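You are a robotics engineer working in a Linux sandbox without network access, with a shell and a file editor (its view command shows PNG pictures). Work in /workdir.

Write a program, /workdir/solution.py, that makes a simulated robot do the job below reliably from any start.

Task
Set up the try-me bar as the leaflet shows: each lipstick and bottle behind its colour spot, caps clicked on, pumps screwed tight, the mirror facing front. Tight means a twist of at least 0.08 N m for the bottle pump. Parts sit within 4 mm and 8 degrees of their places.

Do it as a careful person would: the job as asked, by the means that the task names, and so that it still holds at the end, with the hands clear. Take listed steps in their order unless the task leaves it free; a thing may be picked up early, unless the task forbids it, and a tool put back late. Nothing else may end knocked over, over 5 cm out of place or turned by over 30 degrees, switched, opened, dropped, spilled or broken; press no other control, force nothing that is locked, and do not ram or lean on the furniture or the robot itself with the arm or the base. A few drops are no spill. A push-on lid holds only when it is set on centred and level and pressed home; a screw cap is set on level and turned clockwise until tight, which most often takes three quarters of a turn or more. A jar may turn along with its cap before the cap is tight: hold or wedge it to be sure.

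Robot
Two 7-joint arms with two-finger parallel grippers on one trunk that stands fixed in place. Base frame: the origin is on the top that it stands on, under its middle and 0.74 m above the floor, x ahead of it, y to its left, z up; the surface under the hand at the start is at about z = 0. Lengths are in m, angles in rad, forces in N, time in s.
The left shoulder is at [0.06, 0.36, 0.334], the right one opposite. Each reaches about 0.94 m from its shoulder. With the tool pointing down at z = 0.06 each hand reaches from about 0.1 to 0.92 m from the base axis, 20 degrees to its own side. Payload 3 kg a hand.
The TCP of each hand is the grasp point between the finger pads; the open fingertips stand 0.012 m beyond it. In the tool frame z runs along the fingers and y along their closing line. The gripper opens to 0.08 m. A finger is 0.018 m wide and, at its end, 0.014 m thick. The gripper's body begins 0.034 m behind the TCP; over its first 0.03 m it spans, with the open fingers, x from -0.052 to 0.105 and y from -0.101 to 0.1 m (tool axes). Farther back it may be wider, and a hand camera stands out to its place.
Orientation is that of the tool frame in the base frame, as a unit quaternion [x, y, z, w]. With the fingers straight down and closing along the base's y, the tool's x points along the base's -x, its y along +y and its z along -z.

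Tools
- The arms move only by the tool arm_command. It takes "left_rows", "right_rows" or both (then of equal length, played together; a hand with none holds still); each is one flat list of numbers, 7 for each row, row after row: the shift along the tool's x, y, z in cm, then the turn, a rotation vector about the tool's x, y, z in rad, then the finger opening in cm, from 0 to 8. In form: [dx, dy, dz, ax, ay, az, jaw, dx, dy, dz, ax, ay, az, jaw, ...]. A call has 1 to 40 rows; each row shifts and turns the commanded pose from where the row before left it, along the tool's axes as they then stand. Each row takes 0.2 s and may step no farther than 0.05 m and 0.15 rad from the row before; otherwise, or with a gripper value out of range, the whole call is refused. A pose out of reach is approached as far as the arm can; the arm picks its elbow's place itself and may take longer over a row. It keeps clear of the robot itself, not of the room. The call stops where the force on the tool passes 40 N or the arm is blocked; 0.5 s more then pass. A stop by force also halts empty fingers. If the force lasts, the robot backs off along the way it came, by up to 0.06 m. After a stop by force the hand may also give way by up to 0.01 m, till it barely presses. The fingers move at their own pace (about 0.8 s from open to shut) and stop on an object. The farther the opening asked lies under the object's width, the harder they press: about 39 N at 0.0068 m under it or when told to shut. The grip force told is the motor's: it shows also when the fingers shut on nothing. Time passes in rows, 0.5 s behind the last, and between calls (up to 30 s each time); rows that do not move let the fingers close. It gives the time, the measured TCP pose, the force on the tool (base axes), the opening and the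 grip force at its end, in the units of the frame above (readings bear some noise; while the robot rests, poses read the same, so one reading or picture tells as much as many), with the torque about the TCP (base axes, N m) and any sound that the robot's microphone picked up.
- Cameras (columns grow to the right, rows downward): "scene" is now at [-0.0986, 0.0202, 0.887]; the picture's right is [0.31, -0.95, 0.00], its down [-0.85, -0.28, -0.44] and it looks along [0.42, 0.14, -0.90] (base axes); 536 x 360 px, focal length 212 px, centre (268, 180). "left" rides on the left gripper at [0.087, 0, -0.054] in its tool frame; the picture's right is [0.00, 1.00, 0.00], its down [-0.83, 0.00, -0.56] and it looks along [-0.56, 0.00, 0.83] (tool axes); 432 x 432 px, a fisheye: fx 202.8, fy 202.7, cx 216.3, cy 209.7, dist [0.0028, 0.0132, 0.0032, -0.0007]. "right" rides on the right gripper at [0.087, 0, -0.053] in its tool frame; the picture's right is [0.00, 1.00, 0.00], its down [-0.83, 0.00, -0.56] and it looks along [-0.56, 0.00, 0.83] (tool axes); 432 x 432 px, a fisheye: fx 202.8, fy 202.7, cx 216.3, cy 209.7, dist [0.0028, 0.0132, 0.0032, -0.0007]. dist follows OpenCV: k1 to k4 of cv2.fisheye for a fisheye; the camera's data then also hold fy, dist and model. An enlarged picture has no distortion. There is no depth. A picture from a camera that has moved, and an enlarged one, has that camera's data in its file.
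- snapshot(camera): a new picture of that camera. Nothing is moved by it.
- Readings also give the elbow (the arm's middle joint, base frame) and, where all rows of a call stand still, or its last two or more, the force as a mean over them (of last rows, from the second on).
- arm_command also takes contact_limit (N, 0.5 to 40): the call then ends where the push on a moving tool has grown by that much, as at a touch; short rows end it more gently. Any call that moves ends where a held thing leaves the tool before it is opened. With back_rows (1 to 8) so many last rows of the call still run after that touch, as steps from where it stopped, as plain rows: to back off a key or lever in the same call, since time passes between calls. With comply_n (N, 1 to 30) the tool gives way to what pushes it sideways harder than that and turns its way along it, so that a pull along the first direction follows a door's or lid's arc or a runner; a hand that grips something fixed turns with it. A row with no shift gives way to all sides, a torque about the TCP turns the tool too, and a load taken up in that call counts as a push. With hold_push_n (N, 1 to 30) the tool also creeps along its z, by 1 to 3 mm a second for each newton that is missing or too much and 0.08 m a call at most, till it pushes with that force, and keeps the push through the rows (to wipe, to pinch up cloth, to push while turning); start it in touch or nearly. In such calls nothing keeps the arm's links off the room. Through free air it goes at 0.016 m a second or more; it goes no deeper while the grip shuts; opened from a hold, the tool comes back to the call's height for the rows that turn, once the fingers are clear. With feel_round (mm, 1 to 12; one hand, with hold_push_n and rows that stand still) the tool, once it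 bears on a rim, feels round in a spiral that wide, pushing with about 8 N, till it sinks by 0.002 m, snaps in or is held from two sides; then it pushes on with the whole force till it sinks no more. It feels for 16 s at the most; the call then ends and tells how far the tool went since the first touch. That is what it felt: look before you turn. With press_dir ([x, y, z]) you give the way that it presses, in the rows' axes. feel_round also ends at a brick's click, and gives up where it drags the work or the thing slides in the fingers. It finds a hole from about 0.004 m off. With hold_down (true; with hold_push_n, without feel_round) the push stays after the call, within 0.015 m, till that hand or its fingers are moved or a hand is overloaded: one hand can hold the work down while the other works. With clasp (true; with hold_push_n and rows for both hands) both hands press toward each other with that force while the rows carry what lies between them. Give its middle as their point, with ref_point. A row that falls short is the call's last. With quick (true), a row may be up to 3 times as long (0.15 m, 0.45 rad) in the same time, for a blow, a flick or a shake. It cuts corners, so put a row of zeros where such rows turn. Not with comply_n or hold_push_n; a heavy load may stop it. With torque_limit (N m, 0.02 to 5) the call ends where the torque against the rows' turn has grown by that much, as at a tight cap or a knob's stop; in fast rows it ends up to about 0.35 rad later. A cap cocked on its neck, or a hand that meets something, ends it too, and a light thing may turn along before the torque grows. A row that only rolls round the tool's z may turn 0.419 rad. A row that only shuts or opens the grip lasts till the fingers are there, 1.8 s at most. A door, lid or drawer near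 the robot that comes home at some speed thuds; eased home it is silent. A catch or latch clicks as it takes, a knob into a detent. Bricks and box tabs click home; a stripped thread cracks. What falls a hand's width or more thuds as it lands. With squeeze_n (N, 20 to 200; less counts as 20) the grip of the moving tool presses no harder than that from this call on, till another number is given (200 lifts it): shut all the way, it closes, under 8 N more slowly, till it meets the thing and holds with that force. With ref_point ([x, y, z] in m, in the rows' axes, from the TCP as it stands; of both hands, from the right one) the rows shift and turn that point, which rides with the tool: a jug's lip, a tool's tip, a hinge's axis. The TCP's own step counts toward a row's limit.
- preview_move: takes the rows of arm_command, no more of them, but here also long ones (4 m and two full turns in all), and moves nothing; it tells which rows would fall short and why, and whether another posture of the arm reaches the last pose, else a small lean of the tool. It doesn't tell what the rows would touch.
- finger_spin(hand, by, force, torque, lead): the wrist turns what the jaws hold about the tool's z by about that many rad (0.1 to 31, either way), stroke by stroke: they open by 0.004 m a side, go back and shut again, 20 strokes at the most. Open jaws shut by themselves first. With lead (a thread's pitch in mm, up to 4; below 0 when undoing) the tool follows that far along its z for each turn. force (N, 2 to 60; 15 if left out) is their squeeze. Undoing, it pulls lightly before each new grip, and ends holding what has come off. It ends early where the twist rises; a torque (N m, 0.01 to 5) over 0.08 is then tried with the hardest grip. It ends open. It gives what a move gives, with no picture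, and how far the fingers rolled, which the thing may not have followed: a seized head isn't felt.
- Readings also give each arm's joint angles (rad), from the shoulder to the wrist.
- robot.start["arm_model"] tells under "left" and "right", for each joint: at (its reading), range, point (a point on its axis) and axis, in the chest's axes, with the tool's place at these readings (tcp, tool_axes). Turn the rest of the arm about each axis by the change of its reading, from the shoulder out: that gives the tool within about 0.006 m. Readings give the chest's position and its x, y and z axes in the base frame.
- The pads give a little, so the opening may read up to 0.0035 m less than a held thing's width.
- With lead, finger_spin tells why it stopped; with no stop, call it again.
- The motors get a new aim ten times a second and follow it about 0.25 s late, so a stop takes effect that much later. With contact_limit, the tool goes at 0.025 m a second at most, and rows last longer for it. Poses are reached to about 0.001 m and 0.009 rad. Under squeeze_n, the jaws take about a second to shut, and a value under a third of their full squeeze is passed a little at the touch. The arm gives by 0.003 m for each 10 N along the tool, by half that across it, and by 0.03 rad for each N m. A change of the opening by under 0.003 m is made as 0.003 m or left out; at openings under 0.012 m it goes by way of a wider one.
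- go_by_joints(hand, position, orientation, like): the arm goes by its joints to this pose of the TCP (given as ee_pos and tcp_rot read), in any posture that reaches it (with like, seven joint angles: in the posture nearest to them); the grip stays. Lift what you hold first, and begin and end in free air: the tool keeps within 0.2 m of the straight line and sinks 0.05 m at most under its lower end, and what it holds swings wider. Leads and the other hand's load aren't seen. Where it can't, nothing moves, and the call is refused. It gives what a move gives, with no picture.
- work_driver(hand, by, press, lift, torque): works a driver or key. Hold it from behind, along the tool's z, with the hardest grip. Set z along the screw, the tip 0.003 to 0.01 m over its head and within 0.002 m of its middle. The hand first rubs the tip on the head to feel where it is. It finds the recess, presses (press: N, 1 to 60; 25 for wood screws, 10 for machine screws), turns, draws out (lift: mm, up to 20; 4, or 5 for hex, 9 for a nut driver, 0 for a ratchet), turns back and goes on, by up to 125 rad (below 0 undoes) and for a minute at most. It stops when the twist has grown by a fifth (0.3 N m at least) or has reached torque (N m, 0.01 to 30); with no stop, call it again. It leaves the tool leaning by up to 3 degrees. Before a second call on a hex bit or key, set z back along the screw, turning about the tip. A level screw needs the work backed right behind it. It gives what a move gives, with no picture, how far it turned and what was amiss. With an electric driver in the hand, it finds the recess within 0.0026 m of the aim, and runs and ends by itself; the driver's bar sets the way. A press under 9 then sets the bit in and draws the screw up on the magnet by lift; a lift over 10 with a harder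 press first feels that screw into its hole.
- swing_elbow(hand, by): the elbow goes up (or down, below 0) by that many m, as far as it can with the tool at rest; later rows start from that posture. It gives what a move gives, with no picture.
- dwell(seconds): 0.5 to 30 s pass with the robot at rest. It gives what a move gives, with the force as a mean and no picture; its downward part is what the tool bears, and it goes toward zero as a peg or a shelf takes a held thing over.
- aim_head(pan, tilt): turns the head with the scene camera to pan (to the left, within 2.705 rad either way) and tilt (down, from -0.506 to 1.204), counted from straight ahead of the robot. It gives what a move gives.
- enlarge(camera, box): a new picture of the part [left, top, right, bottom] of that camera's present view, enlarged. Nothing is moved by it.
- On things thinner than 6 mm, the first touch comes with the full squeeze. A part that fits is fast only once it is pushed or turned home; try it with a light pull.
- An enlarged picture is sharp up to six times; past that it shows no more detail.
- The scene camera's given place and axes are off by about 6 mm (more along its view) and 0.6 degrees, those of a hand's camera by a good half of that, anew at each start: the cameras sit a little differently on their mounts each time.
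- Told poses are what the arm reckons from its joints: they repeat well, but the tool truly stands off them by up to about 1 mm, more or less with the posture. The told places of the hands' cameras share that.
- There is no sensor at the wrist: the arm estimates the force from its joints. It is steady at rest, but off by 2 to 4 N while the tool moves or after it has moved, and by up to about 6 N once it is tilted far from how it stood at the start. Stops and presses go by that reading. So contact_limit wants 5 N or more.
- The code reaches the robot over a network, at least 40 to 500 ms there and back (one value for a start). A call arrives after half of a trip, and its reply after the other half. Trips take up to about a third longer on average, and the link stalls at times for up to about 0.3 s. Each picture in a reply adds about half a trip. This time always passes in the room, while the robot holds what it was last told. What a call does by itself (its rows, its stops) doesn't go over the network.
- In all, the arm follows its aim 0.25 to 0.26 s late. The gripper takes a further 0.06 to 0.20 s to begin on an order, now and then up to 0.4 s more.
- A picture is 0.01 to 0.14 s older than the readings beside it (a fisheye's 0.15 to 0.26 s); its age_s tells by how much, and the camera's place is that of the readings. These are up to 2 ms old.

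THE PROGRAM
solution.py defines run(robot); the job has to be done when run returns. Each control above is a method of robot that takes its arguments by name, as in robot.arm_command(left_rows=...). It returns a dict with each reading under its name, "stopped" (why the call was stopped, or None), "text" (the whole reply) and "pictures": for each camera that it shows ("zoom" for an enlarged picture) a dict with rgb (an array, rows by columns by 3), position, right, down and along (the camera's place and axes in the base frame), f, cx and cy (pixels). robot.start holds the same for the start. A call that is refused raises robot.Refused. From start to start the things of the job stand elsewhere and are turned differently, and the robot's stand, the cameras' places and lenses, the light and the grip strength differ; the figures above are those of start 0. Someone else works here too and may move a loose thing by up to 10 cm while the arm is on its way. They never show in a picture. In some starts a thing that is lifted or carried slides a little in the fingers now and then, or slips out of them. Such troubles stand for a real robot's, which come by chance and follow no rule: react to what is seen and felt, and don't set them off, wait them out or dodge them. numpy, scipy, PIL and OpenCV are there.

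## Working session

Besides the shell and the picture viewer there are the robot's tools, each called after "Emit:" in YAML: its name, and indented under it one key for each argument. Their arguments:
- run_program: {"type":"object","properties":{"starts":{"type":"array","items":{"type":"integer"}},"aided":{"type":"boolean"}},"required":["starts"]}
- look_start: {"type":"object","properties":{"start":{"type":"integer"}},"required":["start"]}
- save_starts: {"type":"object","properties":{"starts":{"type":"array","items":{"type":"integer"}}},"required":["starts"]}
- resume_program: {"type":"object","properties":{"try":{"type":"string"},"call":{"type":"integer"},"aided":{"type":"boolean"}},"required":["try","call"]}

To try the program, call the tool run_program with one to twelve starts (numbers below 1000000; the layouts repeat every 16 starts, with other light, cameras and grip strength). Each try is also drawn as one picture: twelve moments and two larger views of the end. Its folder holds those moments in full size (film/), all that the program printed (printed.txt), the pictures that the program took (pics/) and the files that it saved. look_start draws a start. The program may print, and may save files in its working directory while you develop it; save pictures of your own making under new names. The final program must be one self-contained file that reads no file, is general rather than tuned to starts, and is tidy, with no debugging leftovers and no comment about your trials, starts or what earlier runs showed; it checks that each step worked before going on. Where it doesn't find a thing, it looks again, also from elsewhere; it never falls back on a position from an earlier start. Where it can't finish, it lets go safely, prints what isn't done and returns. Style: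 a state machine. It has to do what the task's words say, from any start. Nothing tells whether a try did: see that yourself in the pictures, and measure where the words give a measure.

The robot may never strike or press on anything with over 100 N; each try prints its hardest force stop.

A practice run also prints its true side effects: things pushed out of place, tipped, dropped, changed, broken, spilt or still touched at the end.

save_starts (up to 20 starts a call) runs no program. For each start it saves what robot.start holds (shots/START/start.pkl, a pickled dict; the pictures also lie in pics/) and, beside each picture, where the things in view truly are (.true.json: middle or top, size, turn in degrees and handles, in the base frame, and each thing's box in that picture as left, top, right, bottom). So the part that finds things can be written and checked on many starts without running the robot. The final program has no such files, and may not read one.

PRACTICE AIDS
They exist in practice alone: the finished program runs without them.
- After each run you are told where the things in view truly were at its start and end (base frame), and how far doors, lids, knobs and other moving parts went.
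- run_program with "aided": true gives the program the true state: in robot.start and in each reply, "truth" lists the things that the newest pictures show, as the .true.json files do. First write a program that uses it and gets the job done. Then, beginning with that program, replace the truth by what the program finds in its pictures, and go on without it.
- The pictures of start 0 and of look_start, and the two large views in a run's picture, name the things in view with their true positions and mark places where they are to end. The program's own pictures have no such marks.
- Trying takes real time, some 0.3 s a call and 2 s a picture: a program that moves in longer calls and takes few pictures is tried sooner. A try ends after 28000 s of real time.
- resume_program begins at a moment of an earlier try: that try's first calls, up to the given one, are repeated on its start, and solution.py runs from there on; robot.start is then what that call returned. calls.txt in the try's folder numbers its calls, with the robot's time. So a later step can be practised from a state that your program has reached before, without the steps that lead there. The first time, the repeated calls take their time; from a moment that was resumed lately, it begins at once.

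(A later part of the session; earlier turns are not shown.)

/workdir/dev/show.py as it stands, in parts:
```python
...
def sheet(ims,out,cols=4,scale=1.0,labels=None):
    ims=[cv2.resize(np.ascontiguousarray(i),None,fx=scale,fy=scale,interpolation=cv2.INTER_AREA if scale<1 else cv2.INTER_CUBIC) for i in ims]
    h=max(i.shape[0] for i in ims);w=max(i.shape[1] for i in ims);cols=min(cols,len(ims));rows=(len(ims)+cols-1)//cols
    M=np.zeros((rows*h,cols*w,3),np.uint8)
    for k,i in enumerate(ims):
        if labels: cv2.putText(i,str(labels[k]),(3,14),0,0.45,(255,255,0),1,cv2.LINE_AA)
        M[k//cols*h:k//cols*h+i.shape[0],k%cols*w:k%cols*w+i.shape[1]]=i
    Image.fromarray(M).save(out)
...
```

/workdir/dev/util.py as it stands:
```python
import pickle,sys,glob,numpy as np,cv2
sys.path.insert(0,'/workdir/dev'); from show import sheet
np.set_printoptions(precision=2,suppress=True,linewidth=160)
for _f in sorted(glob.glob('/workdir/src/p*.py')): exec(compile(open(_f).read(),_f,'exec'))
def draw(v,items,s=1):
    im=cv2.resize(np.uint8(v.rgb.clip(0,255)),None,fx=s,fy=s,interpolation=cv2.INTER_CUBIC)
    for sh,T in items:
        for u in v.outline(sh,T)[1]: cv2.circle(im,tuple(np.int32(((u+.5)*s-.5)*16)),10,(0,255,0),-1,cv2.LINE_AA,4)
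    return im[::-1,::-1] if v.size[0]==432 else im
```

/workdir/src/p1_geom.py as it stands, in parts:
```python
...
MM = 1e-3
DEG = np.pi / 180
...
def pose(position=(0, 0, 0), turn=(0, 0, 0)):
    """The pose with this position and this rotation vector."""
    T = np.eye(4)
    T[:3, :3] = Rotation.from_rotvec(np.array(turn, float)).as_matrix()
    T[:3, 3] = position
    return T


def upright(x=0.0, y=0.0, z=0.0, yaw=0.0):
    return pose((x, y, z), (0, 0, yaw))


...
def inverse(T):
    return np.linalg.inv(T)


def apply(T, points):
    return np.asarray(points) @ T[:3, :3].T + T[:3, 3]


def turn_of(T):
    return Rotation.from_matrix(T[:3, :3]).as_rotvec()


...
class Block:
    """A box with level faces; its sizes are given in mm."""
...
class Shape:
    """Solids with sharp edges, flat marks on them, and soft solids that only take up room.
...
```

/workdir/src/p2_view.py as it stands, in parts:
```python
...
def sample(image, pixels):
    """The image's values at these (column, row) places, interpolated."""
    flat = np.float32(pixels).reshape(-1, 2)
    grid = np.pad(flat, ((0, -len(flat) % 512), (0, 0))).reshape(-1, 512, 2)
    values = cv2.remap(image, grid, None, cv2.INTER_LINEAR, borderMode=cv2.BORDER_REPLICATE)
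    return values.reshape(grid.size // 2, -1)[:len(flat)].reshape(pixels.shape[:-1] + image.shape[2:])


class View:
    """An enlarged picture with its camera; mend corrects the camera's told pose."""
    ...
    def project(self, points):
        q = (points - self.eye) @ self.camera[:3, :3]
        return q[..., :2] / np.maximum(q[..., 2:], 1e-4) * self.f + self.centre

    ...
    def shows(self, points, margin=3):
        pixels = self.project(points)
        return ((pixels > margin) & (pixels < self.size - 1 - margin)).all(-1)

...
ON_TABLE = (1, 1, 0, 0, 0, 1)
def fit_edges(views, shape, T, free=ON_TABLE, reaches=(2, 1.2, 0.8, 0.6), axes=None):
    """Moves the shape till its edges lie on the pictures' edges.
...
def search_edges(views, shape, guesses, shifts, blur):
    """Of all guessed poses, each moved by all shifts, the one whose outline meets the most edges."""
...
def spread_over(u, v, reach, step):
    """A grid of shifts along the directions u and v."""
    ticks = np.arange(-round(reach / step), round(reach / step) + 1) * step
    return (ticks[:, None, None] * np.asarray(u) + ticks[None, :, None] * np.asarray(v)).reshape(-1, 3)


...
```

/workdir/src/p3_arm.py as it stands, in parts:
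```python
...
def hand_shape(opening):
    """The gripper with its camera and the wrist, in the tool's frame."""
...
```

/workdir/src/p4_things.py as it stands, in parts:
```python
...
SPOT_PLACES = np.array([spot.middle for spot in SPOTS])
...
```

View /workdir/v/a.png

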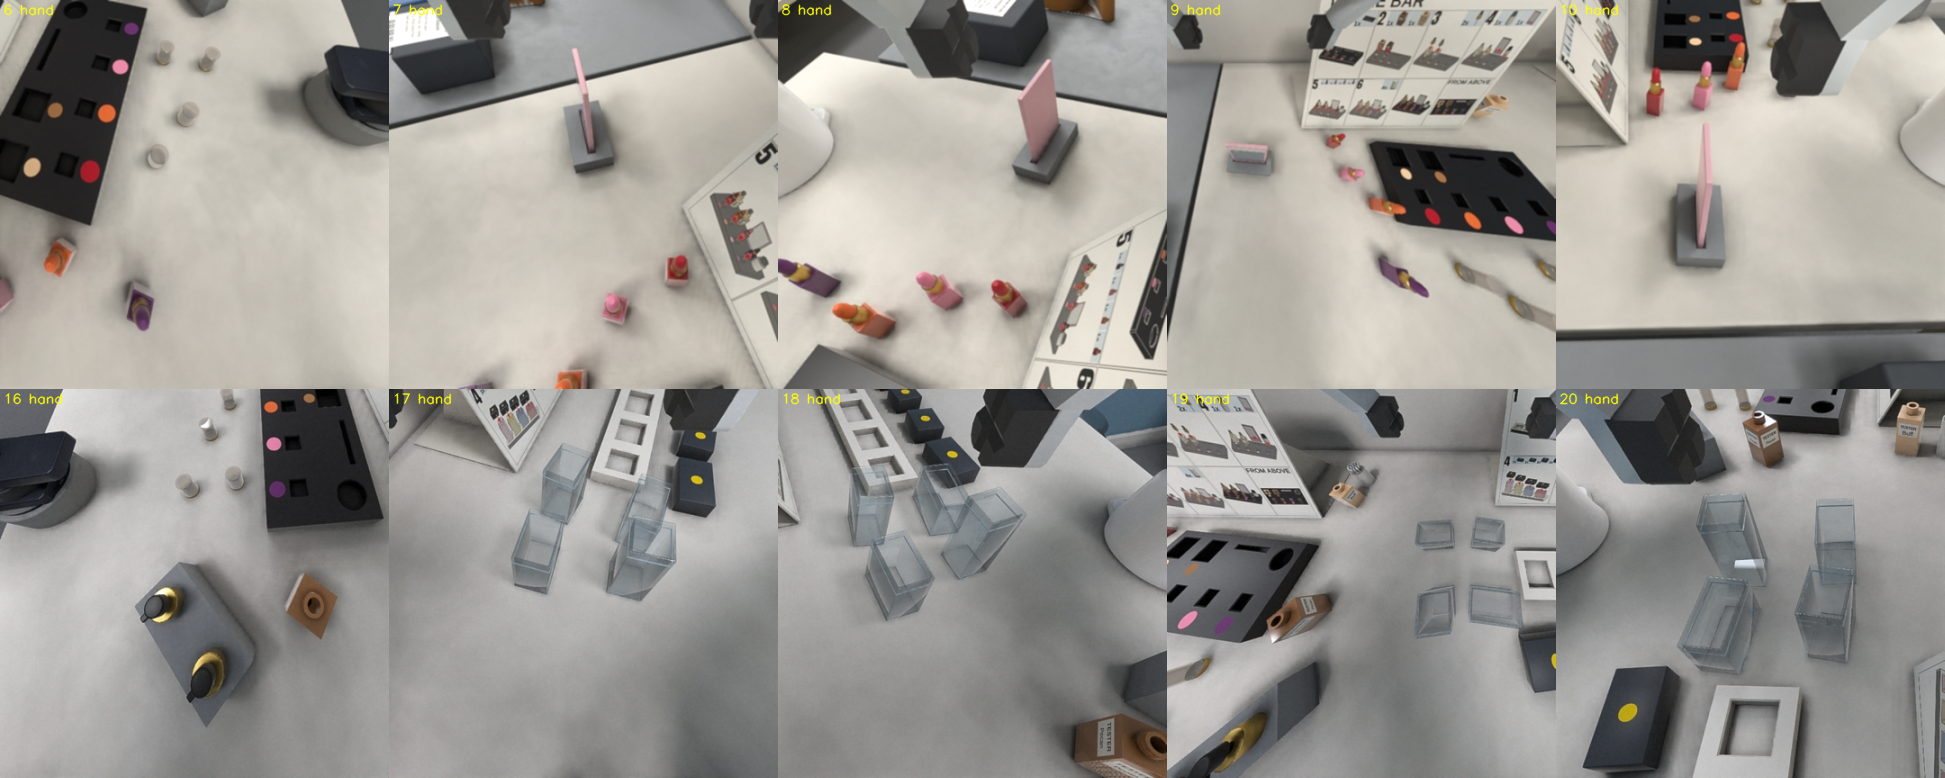

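View /workdir/start0/pics/000_scene.png

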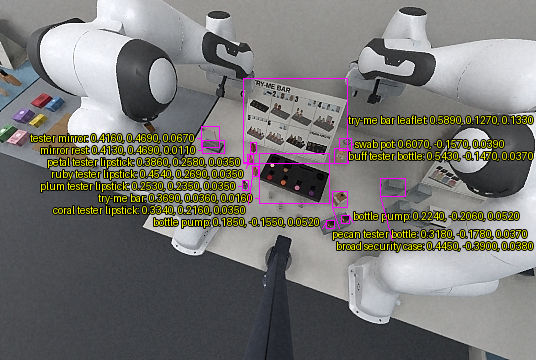

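```bash
cd /workdir && cat > dev/tiles.py <<'E'
import sys; sys.path.insert(0,'dev')
from util import *
def load(s):
    L=pickle.load(open(f'/workdir/runs/011_start{s}/log.pkl','rb')); d=pickle.load(open(f'/workdir/runs/011_start{s}/truth.pkl','rb'))
    return L,d
def plan(views,z=0.0,cell=1*MM,box=(.08,.72,-.54,.64)):
    x,y=np.meshgrid(np.arange(box[1],box[0],-cell),np.arange(box[3],box[2],-cell),indexing='ij')
    P=np.dstack([x,y,0*x+z]); out=np.zeros(P.shape,np.float32); best=np.full(x.shape,-1e9)
    for v in views:
        px=v.project(P); m=np.minimum(px,v.size-1-px).min(-1)
        k=(m>best)&(m>0); out[k]=sample(v.rgb,px)[k]; best[k]=m[k]
    return np.uint8(out.clip(0,255))
if __name__=='__main__':
    ims=[]; ss=eval(sys.argv[1])
    for s in ss:
        L,d=load(s); ims.append(plan([View(e['pic'],e['mend']) for e in L if e['tag']=='tile'],0.02,1.2*MM))
    sheet(ims,'v/a.png',2,1,ss)
E
python3 dev/tiles.py "[0,2,4,5,7,8]"
```

```text
(no output)
```

View /workdir/v/a.png

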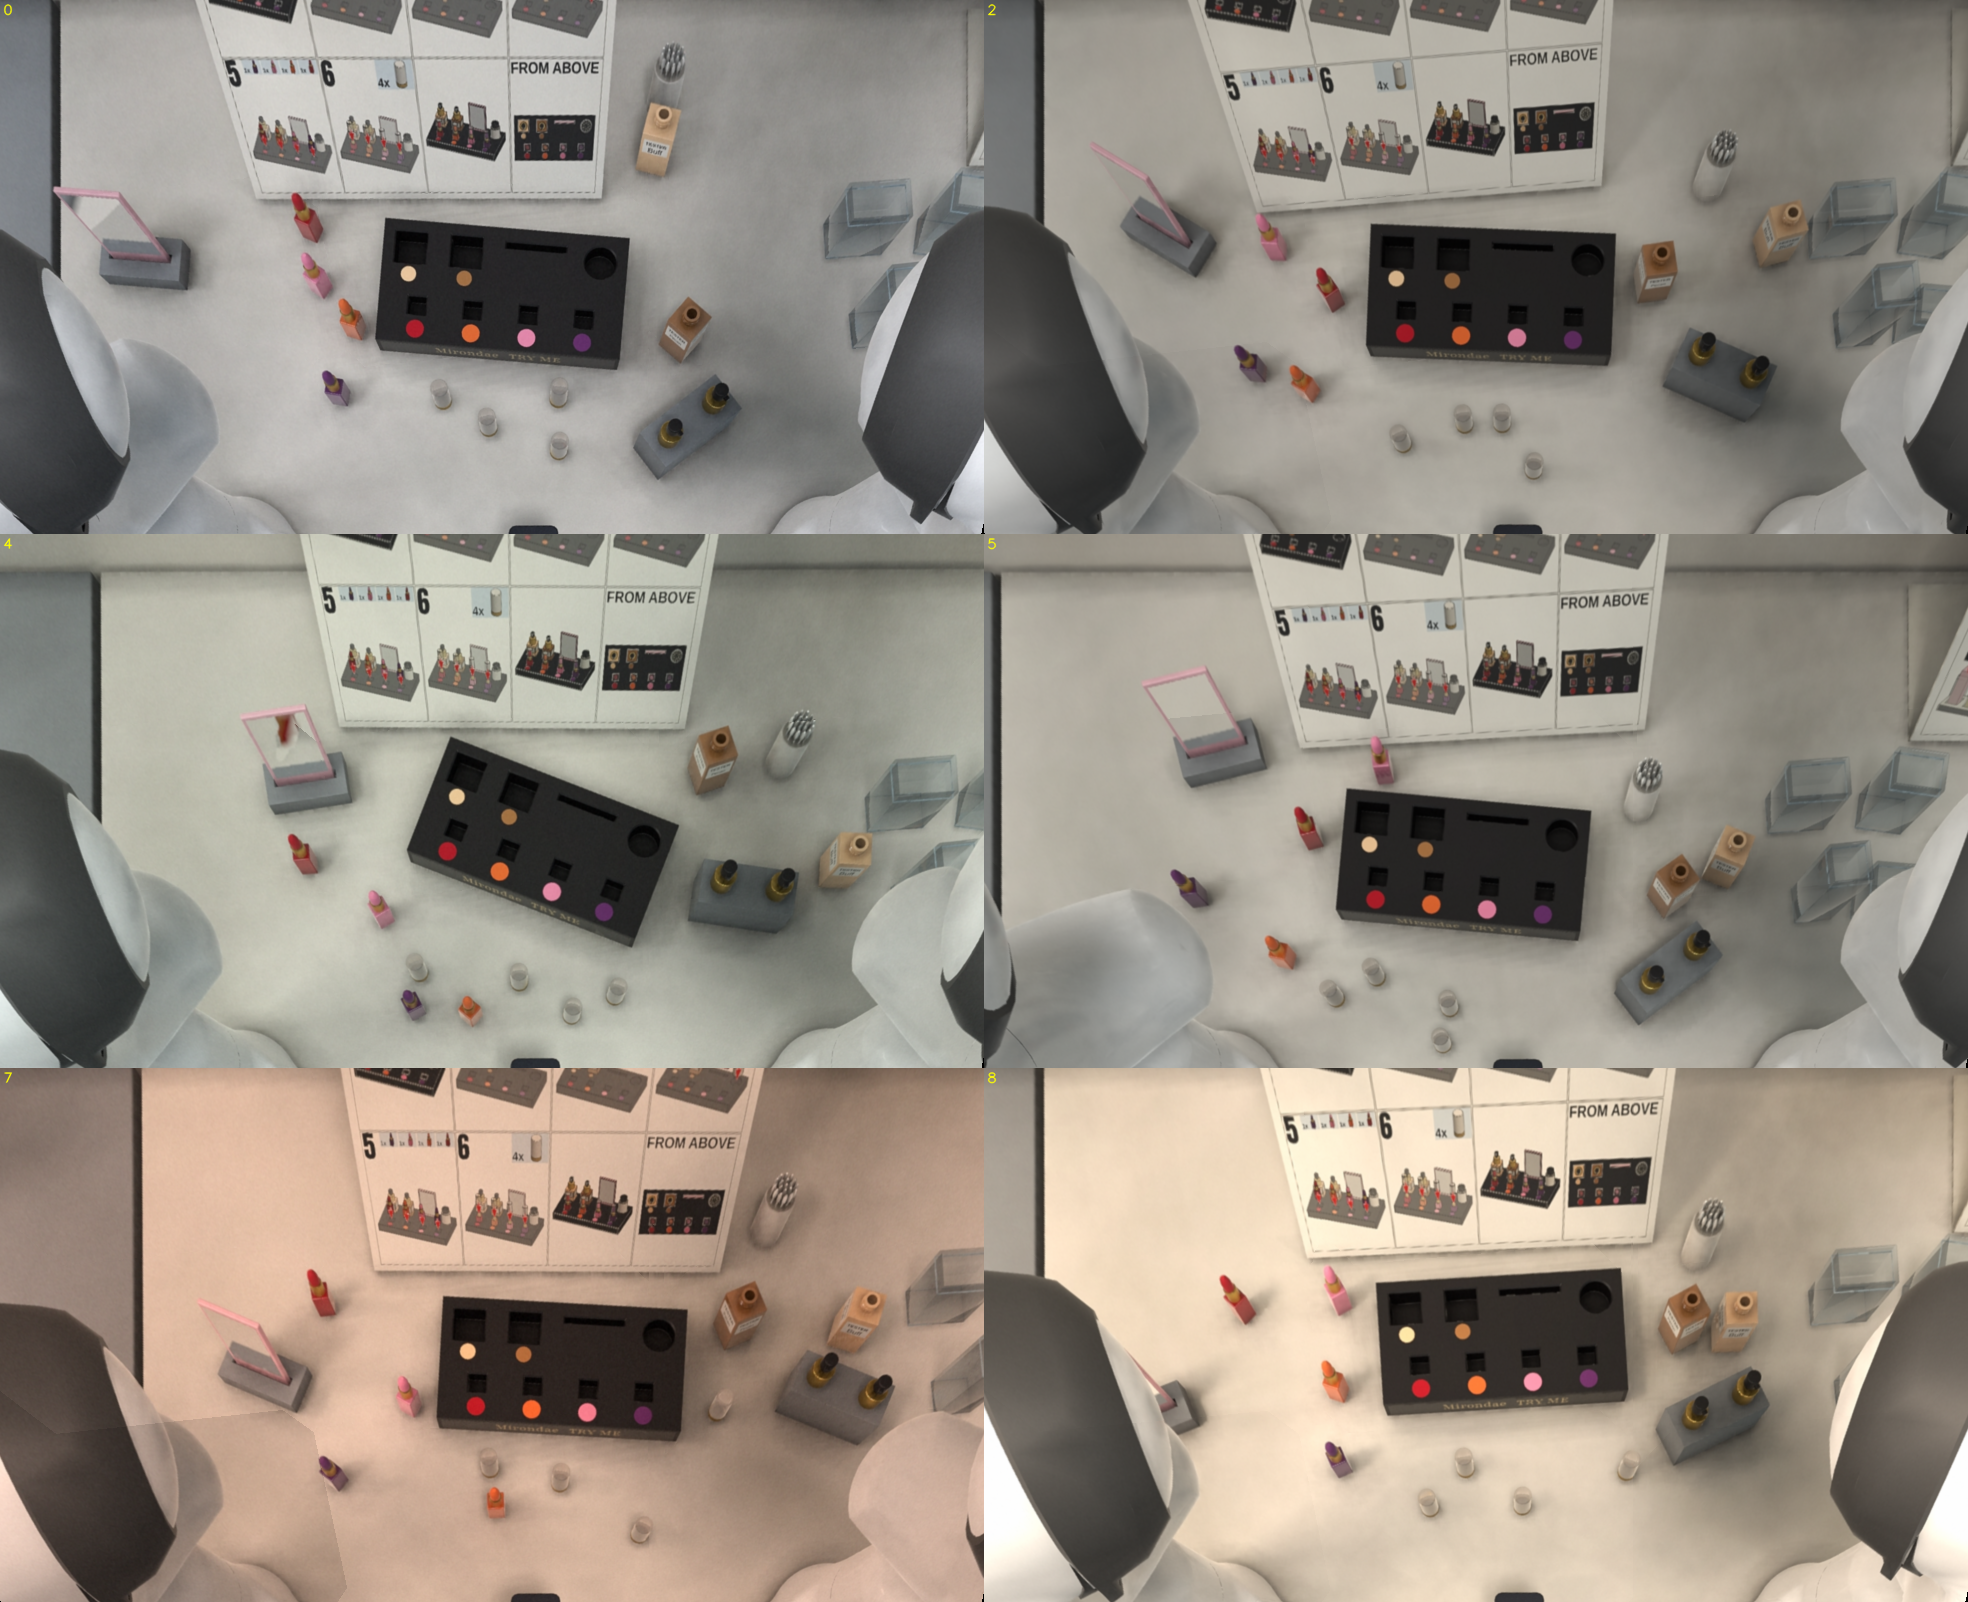

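```bash
cd /workdir && python3 dev/tiles.py "[9,10,11,13,14,15]"
```

```text
(no output)
```

View /workdir/v/a.png

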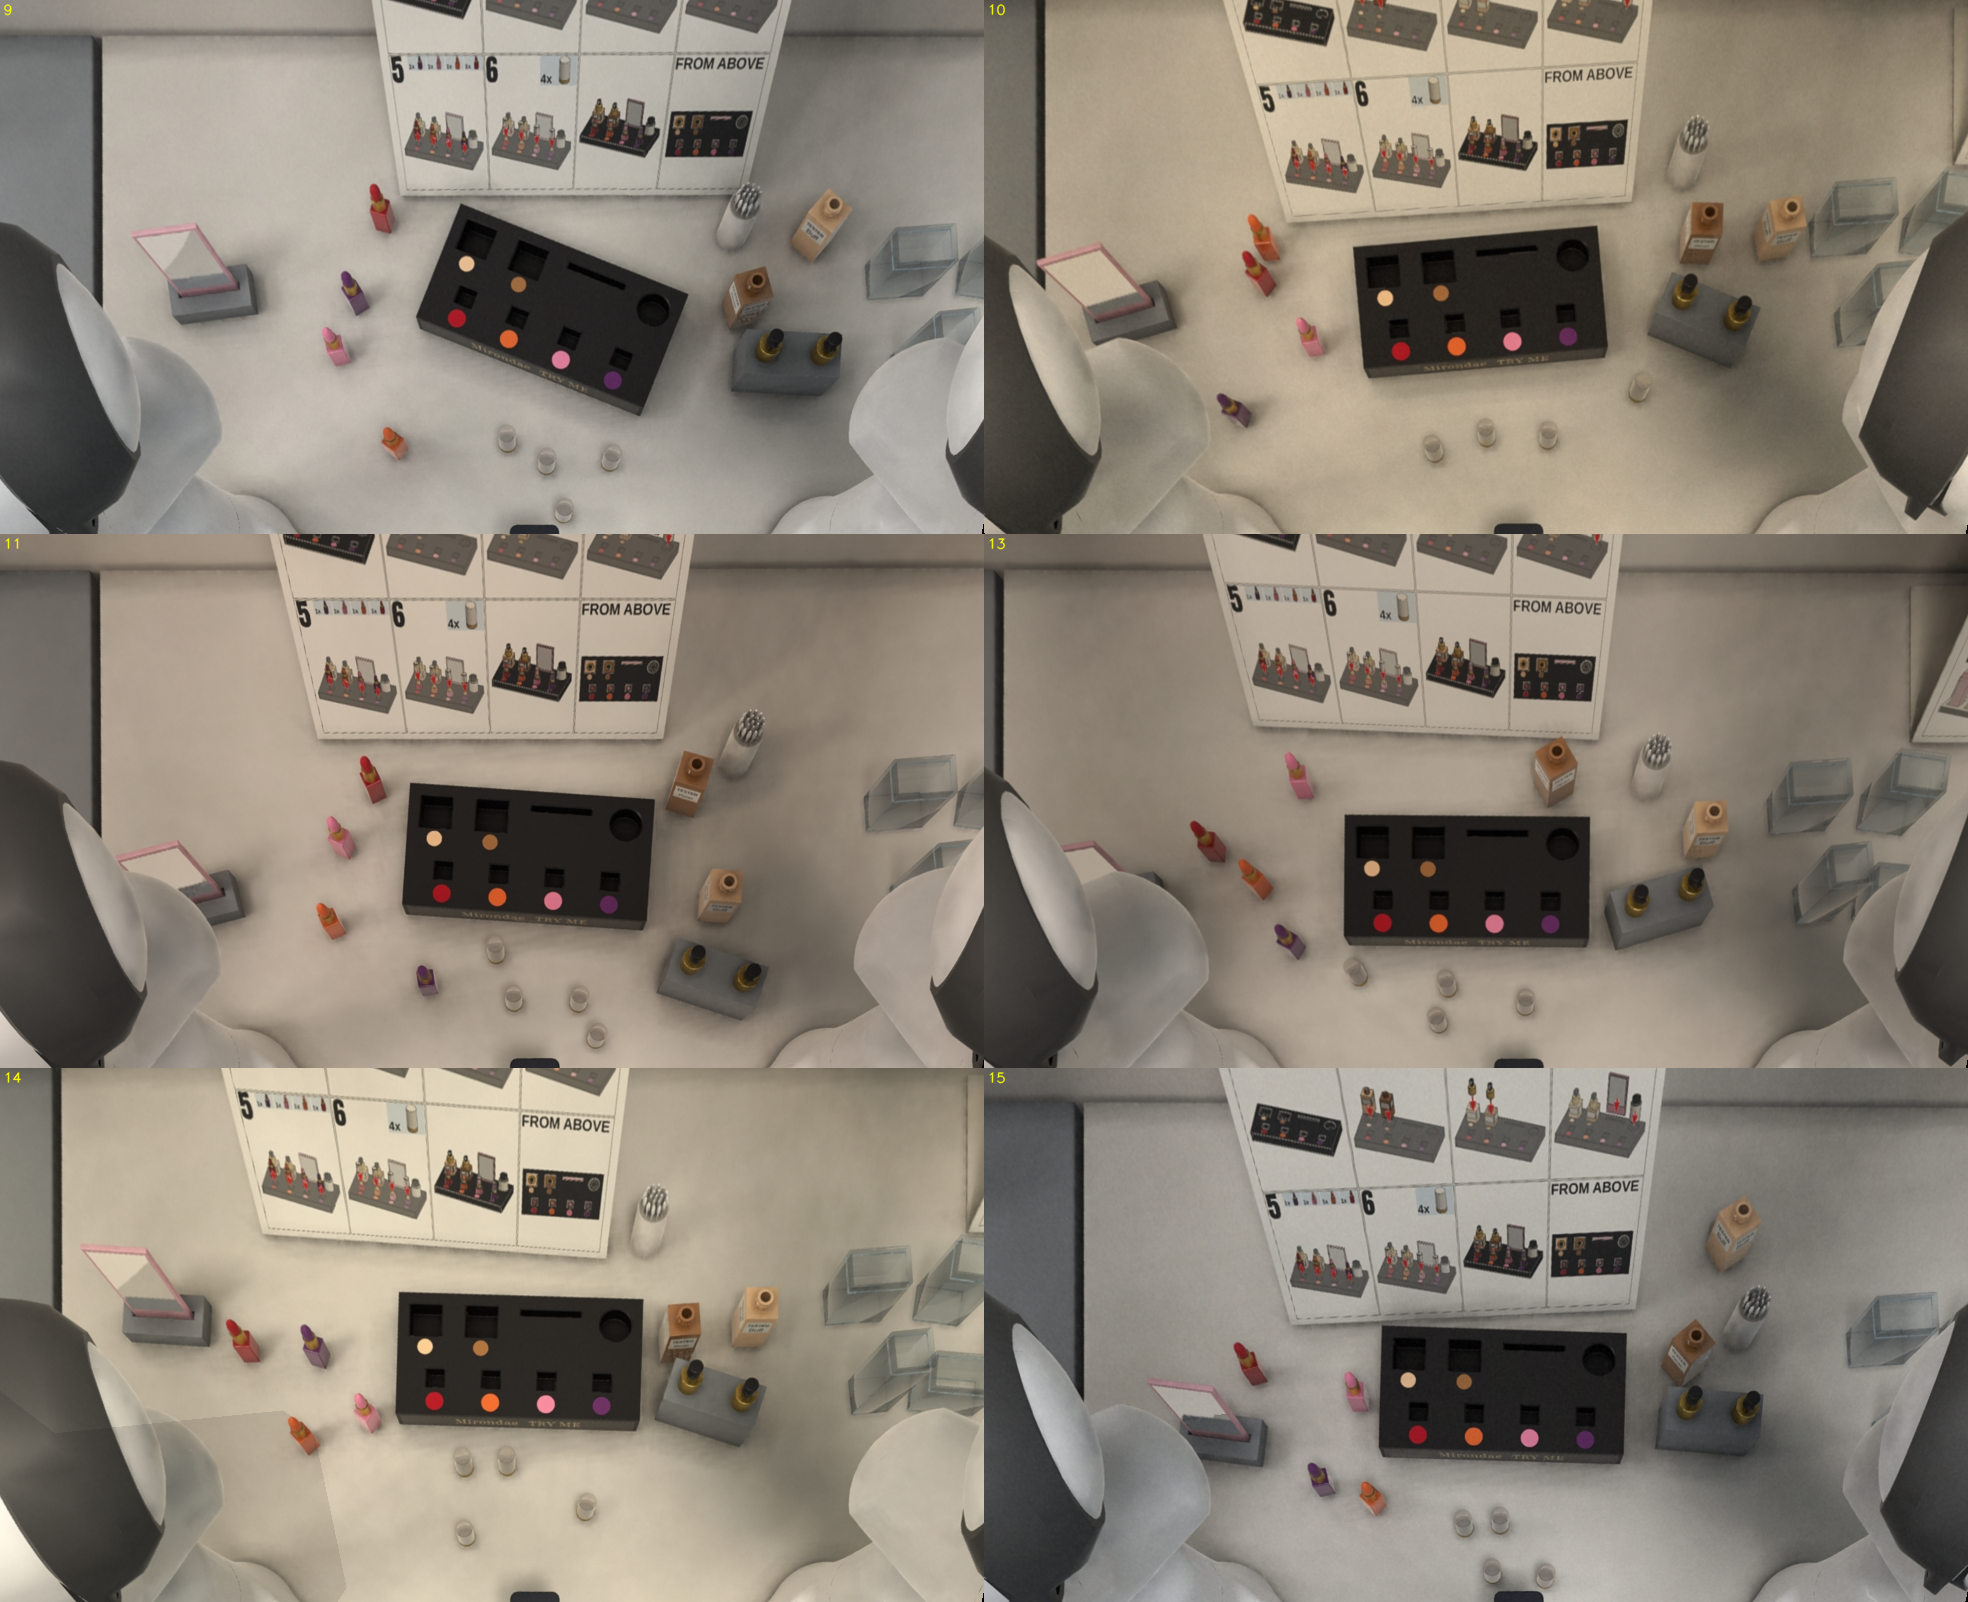

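```bash
cd /workdir && cat > dev/data.py <<'E'
from util import *
STARTS=[0,2,4,5,7,8,9,10,11,13,14,15]
def load(s):
    L=pickle.load(open(f'/workdir/runs/011_start{s}/log.pkl','rb')); d=pickle.load(open(f'/workdir/runs/011_start{s}/truth.pkl','rb'))
    mend={e['hand']:e['mend'] for e in L}
    V=[]
    for e in L:
        v=View(e['pic'],mend[e['hand']]); v.tag=e['tag']; v.hand=e['hand']
        if 'tool' in e: v.screens.append((Shape(hand_shape(e['opening']).solids[:7]),e['tool']))
        V.append(v)
    return V,d
def tpose(t): return upright(t['centre'][0],t['centre'][1],t['foot_top_z'][0],t['yaw']*DEG)
E
cat > dev/c1.py <<'E'
import sys; sys.path.insert(0,'dev')
from data import *
import collections
R=collections.defaultdict(list)
for s in STARTS:
    V,d=load(s)
    for v in V:
        if v.tag not in('tile','hand','cal'): continue
        t=v.rgb.reshape(-1,3); b=t.sum(1); w=np.median(t[b>np.percentile(b,50)],0)
        def feat(P):
            c=np.median(sample(v.rgb,v.project(P)),0)/w
            l=np.log(c+.1); a,b=(l[0]-l[1]),(l[0]+l[1]-2*l[2])/3**.5
            return [np.arctan2(b,a)/DEG,np.hypot(a,b),c.max()]
        for t in d['truth']:
            n=t['name']; T=tpose(t)
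            zs={'tester lip':(8,28),'tester bot':(52,62),'bottle pump':(52,60),'mirror rest':(3,8),'holder':(10,30),'case':(20,50),'cap':(15,30),'pot':(10,40),'tester mirror':(123,124)}
            for k,z in zs.items():
                if k in n:
                    P=apply(T@pose(turn=(-t['tilt']*DEG,0,0)),np.c_[np.zeros((5,2)),np.linspace(*z,5)*MM])
                    if v.shows(P).all(): R[(n if 'case' not in n else 'case',v.hand=='scene')].append(feat(P))
        for k,p in enumerate(apply(d['bar'],SPOT_PLACES)):
            if v.shows(p): R[(f'spot{k}',v.hand=='scene')].append(feat(p[None]))
for k in sorted(R):
    a=np.percentile(R[k],[3,25,50,75,97],axis=0).T
    print(f'{k[0]:22s}',int(k[1]),len(R[k]),'hue',np.round(a[0]),'sat',a[1],'val',a[2])
E
python3 dev/c1.py
```

```text
bottle pump            0 122 hue [-124.   74.   77.   78.   83.] sat [0.02 0.19 0.67 0.74 0.81] val [0.17 0.24 0.46 0.57 0.67]
bottle pump            1 43 hue [65. 76. 77. 78. 80.] sat [0.18 0.55 0.63 0.71 0.83] val [0.24 0.28 0.32 0.37 0.45]
buff tester bottle     0 76 hue [59. 61. 62. 63. 65.] sat [0.3  0.39 0.41 0.45 0.48] val [0.36 0.63 0.77 0.87 1.07]
buff tester bottle     1 21 hue [60. 62. 62. 63. 64.] sat [0.3  0.39 0.41 0.42 0.44] val [0.79 0.87 0.93 1.   1.1 ]
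case                   0 148 hue [-152. -132. -130. -127. -121.] sat [0.02 0.04 0.07 0.09 0.13] val [0.61 0.74 0.81 0.89 1.01]
case                   1 43 hue [-150. -128. -123. -100.  104.] sat [0.   0.03 0.05 0.09 0.12] val [0.44 0.63 0.7  0.96 1.15]
coral tester lipstick  0 101 hue [42. 47. 49. 56. 62.] sat [0.02 0.65 0.72 0.8  0.98] val [0.26 0.68 0.73 0.79 0.92]
coral tester lipstick  1 23 hue [48. 51. 54. 57. 61.] sat [0.6  0.74 0.84 0.91 0.98] val [0.75 0.81 0.84 0.87 0.94]
lipstick cap           0 483 hue [-112.   55.   60.   64.   72.] sat [0.01 0.03 0.06 0.07 0.1 ] val [0.29 0.64 0.71 0.77 1.27]
lipstick cap           1 58 hue [-7. 36. 51. 58. 69.] sat [0.01 0.02 0.02 0.03 0.05] val [0.65 0.68 0.69 0.71 0.81]
mirror rest            0 68 hue [-109.  -65.  -16.    5.   16.] sat [0.03 0.05 0.08 0.13 0.18] val [0.25 0.35 0.46 0.58 0.71]
mirror rest            1 22 hue [-129. -112. -105. -101.  -13.] sat [0.03 0.08 0.08 0.09 0.11] val [0.43 0.52 0.55 0.62 0.79]
pecan tester bottle    0 100 hue [54. 60. 61. 62. 65.] sat [0.41 0.57 0.61 0.67 0.75] val [0.25 0.44 0.53 0.57 0.65]
pecan tester bottle    1 20 hue [59. 61. 62. 63. 63.] sat [0.56 0.64 0.66 0.71 0.73] val [0.58 0.61 0.66 0.69 0.72]
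petal tester lipstick  0 123 hue [ 5.  8. 11. 15. 47.] sat [0.3  0.36 0.39 0.41 0.56] val [0.5  0.68 0.75 0.84 1.  ]
petal tester lipstick  1 29 hue [ 2.  4.  7.  9. 38.] sat [0.32 0.34 0.36 0.4  0.46] val [0.69 0.86 0.9  0.96 1.  ]
plum tester lipstick   0 88 hue [-86. -32. -28. -13.  60.] sat [0.01 0.2  0.24 0.27 0.4 ] val [0.24 0.4  0.44 0.47 0.56]
plum tester lipstick   1 23 hue [-31. -23.  -0.  24.  59.] sat [0.19 0.23 0.26 0.3  0.38] val [0.41 0.48 0.52 0.56 0.6 ]
pump holder            0 68 hue [-132. -119. -111.   74.   93.] sat [0.   0.04 0.08 0.1  0.68] val [0.25 0.43 0.49 0.55 0.62]
pump holder            1 19 hue [-133. -123. -120. -115. -111.] sat [0.05 0.06 0.08 0.09 0.11] val [0.37 0.48 0.54 0.58 0.7 ]
ruby tester lipstick   0 107 hue [26. 28. 30. 37. 55.] sat [0.44 0.59 0.65 0.72 0.93] val [0.44 0.54 0.6  0.68 0.78]
ruby tester lipstick   1 22 hue [26. 28. 29. 31. 51.] sat [0.51 0.57 0.62 0.64 0.76] val [0.57 0.66 0.69 0.73 0.79]
spot0                  0 159 hue [19. 20. 21. 21. 22.] sat [1.28 1.34 1.37 1.4  1.45] val [0.83 0.9  0.93 0.97 1.05]
spot0                  1 24 hue [19. 19. 20. 20. 21.] sat [1.42 1.44 1.46 1.48 1.5 ] val [0.87 0.89 0.91 0.93 0.96]
spot1                  0 170 hue [54. 55. 56. 56. 57.] sat [1.05 1.14 1.16 1.18 1.22] val [1.05 1.16 1.2  1.24 1.37]
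spot1                  1 24 hue [56. 56. 57. 57. 60.] sat [1.08 1.18 1.19 1.21 1.24] val [1.1  1.16 1.17 1.19 1.24]
spot2                  0 165 hue [-2.  0.  1.  1.  3.] sat [0.39 0.45 0.46 0.47 0.49] val [1.1  1.17 1.21 1.26 1.4 ]
spot2                  1 24 hue [-7. -0.  0.  1.  2.] sat [0.36 0.45 0.46 0.48 0.49] val [1.1  1.17 1.19 1.21 1.27]
spot3                  0 168 hue [-38. -37. -36. -36. -35.] sat [0.58 0.64 0.65 0.67 0.7 ] val [0.52 0.57 0.6  0.63 0.72]
spot3                  1 25 hue [-38. -37. -36. -35. -34.] sat [0.66 0.68 0.69 0.69 0.71] val [0.51 0.53 0.56 0.58 0.61]
spot4                  0 165 hue [62. 63. 64. 64. 70.] sat [0.27 0.32 0.34 0.35 0.37] val [1.03 1.17 1.22 1.29 1.4 ]
spot4                  1 14 hue [62. 63. 64. 65. 81.] sat [0.24 0.31 0.32 0.35 0.37] val [1.11 1.21 1.25 1.26 1.32]
spot5                  0 173 hue [61. 62. 63. 63. 64.] sat [0.59 0.67 0.68 0.69 0.71] val [0.72 0.81 0.84 0.87 0.94]
spot5                  1 16 hue [63. 63. 63. 64. 65.] sat [0.67 0.69 0.69 0.7  0.72] val [0.8  0.84 0.85 0.87 0.9 ]
swab pot               0 97 hue [-158.   29.   66.   79.  139.] sat [0.   0.01 0.02 0.03 0.06] val [0.3  0.64 0.76 0.86 0.97]
swab pot               1 23 hue [-138. -102.  -78.   11.  143.] sat [0.   0.01 0.01 0.01 0.02] val [0.77 0.89 1.02 1.1  1.19]
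tester mirror          0 53 hue [-99.   9.  12.  17.  28.] sat [0.01 0.09 0.14 0.21 0.24] val [0.22 0.79 0.88 0.98 1.08]
tester mirror          1 23 hue [-47.   3.   4.   7.  20.] sat [0.02 0.05 0.08 0.16 0.21] val [0.69 1.   1.01 1.03 1.08]
```

```bash
cd /workdir && cat > dev/c2.py <<'E'
import sys; sys.path.insert(0,'dev')
from data import *
ims=[]
for s in (0,5,15):
    V,d=load(s)
    t=[t for t in d['truth'] if t['name']=='try-me bar leaflet'][0]; T=tpose(t)
    B=Shape([Block(420,2,0,325)]); P=T@pose((0,-.0955,0.0005),(-35.5*DEG,0,0))
    for i in (31,9,10): ims.append(draw(V[i],[(B,P)],1))
sheet(ims,'v/a.png',3,1.2)
E
python3 dev/c2.py
```

```text
(no output)
```

View /workdir/v/a.png

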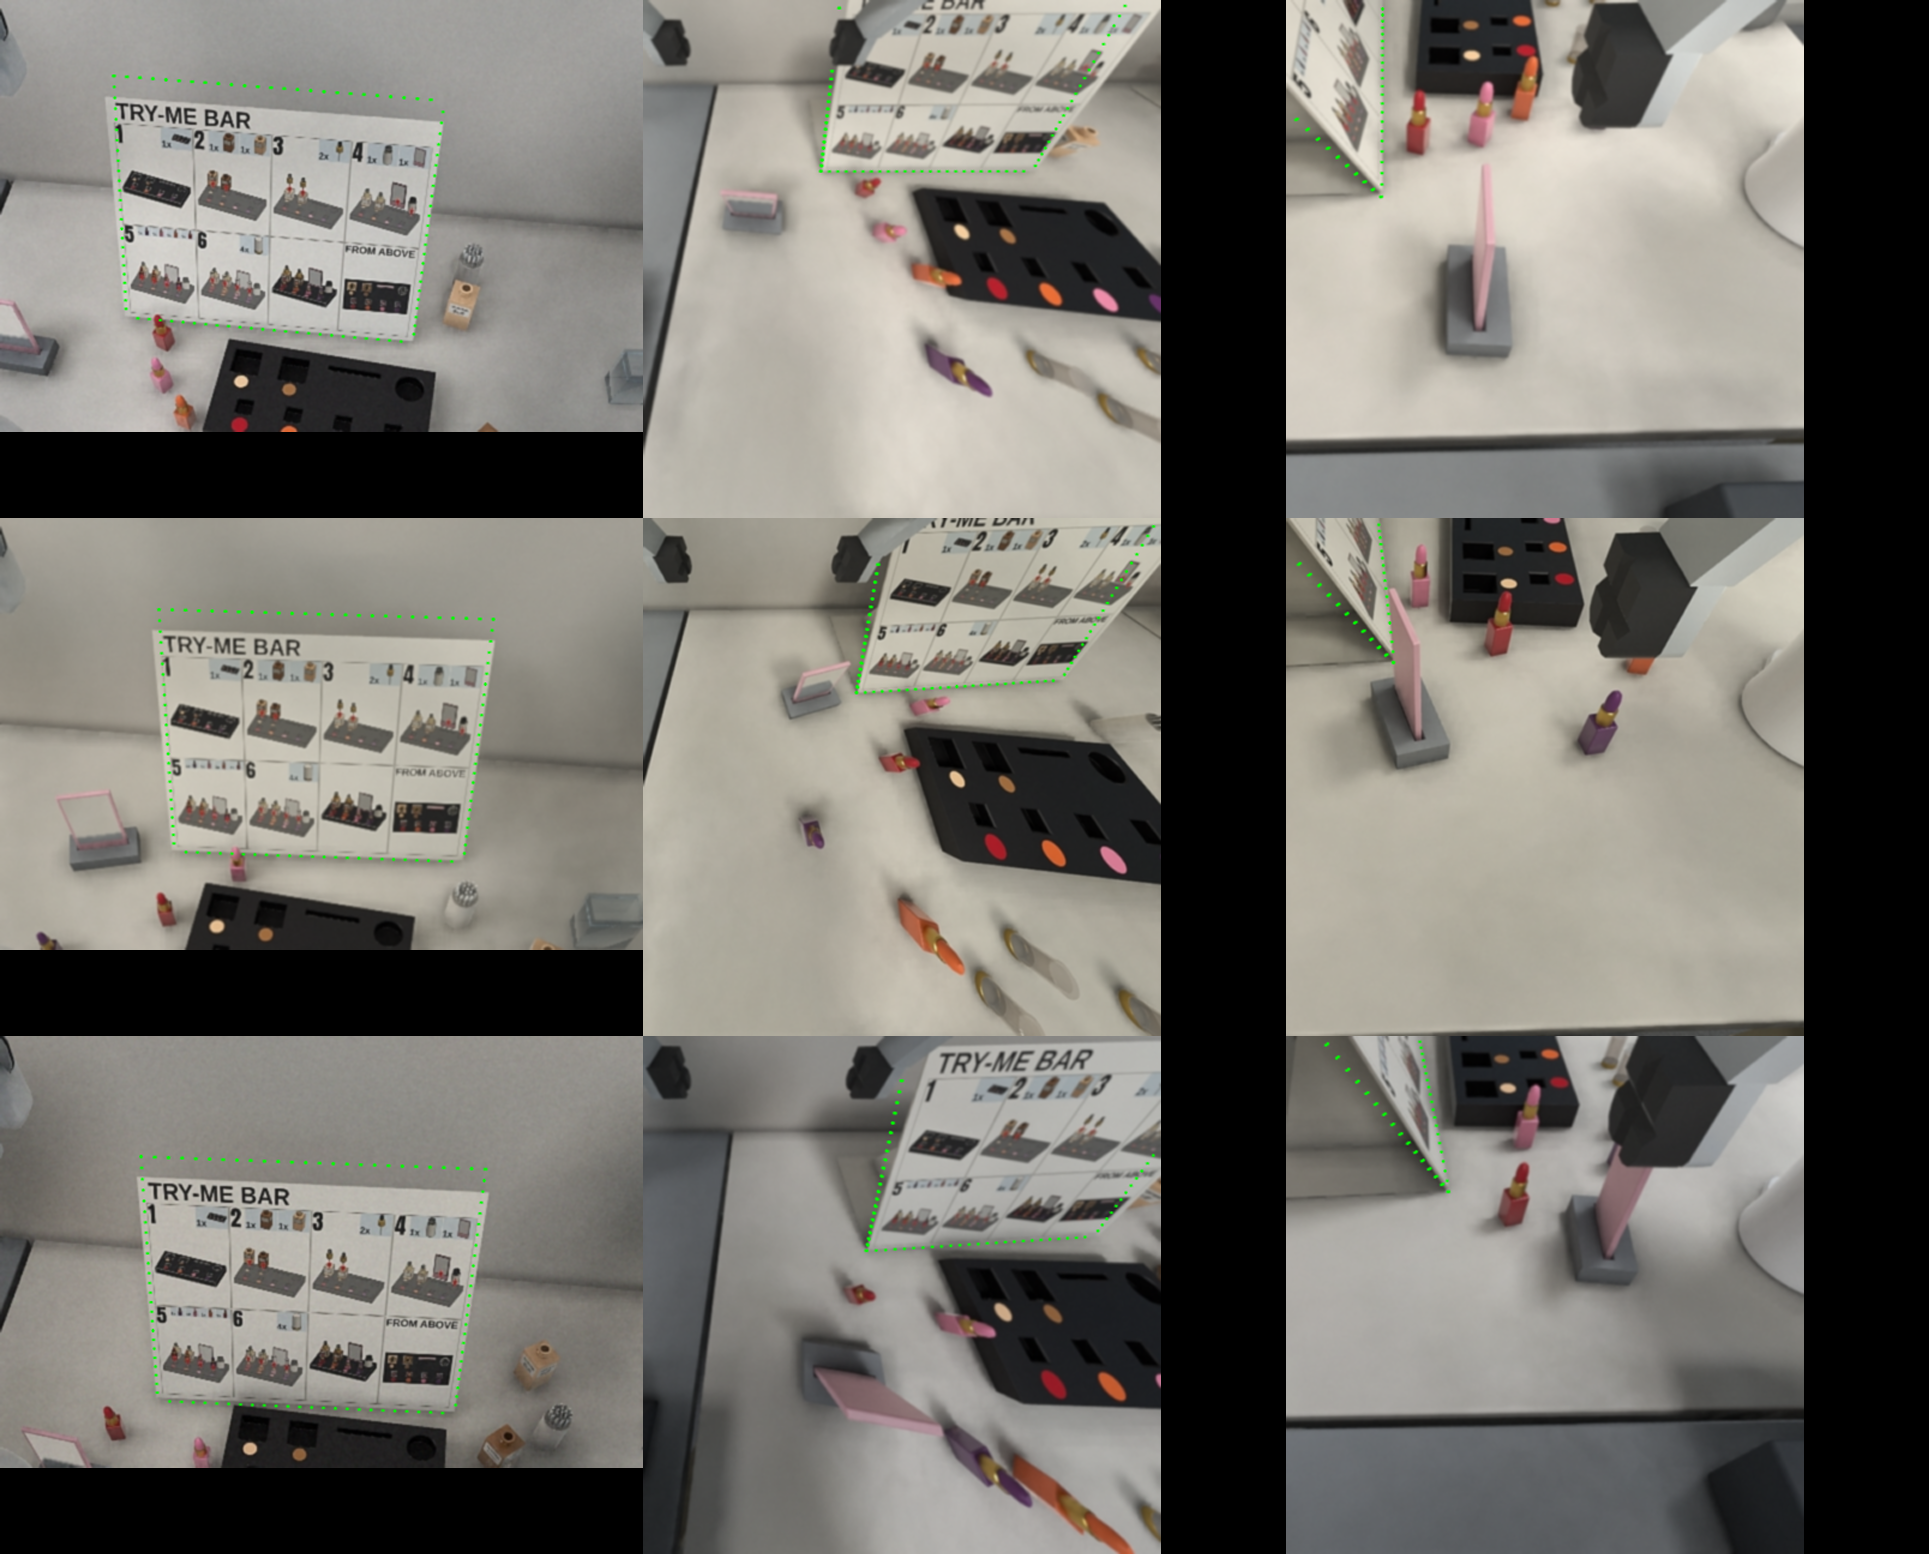

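```bash
cd /workdir && cat > dev/c2.py <<'E'
import sys; sys.path.insert(0,'dev')
from data import *
import time
ims=[]
B=Shape([Block(420,297,0,0,y=148.5)],soft=[Block(420,297,-3,0,y=148.5)],step=8*MM)
for s in STARTS:
    V,d=load(s)
    t=[t for t in d['truth'] if t['name']=='try-me bar leaflet'][0]; T=tpose(t)
    P=T@pose((0,-.0965,0.003),(62*DEG,0,0))
    vs=[V[i] for i in (31,9,10,19,8,7)]
    Q,seen=fit_edges(vs,B,P,[1]*6,(8,5,3,2,1.5))
    E=inverse(T)@Q; print(s,E[:3,3]*1000,turn_of(E)/DEG,round(seen,2),end=' | ')
    t0=time.time()
    G=search_edges([V[31]],B,[upright(.5,0,0,a*DEG)@pose((0,0,.003),(62*DEG,0,0)) for a in range(-110,-69,2)],spread_over((.6,0,0),(0,1,0),.3,6*MM),3*MM)
    G,seen=fit_edges([V[31]],B,G,ON_TABLE,(6,4,2),axes=upright(*G[:2,3]))
    E=inverse(T)@G; print(E[:3,3]*1000,turn_of(E)/DEG,round(seen,2),round(time.time()-t0,1))
    if s in(0,5,15):
      for i in (31,9,10): ims.append(draw(V[i],[(B,Q)],1))
sheet(ims,'v/a.png',3,.8)
E
python3 dev/c2.py
```

```text
0 [ -0.3  -95.78   2.79] [60.92  0.2   0.16] 0.82 | [  2.43 -90.32   3.  ] [62.    0.86  1.42] 0.67 1.1
2 [ -1.21 -95.64   4.7 ] [59.99 -0.3  -0.22] 0.82 | [ -1.07 -93.4    3.  ] [62.   -0.32 -0.53] 0.84 1.0
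4 [  1.79 -95.3    3.76] [60.42 -0.28  0.54] 0.76 | [  1.65 -93.66   3.  ] [62.    0.37  0.61] 0.84 1.0
5 [ -1.61 -96.51   4.44] [60.25 -0.22  0.11] 0.8 | [ -2.15 -95.17   3.  ] [62.   -0.02 -0.04] 0.85 1.1
7 [  0.7  -95.47   3.7 ] [61.75  0.23 -0.14] 0.76 | [  0.54 -94.48   3.  ] [62.   -0.17 -0.28] 0.84 1.1
8 [  0.43 -94.79   5.39] [60.61  0.26 -0.2 ] 0.83 | [ -0.09 -92.45   3.  ] [62.   -0.24 -0.4 ] 0.83 1.1
9 [  1.63 -93.98   2.33] [61.4   0.04  0.14] 0.84 | [  4.34 -84.43   3.  ] [62.    0.16  0.27] 0.75 1.1
10 [ -0.16 -94.71   4.04] [60.82  0.22 -0.41] 0.79 | [  0.47 -93.12   3.  ] [62.   -0.26 -0.43] 0.85 1.1
11 [ -0.14 -95.55   3.4 ] [60.31  0.21 -0.  ] 0.73 | [ -0.63 -93.35   3.  ] [62.   -0.02 -0.04] 0.85 1.0
13 [ -0.34 -97.26   5.3 ] [60.05 -0.01 -0.26] 0.87 | [  3.22 -89.39   3.  ] [62.    0.71  1.17] 0.66 1.1
14 [ -0.59 -94.82   3.25] [61.5   0.02 -0.11] 0.78 | [ -0.36 -93.04   3.  ] [62.   -0.07 -0.11] 0.83 1.1
15 [  0.14 -94.29   1.92] [62.15 -0.25 -0.02] 0.53 | [  1.07 -83.26   3.  ] [62.   -0.23 -0.38] 0.71 1.0
```

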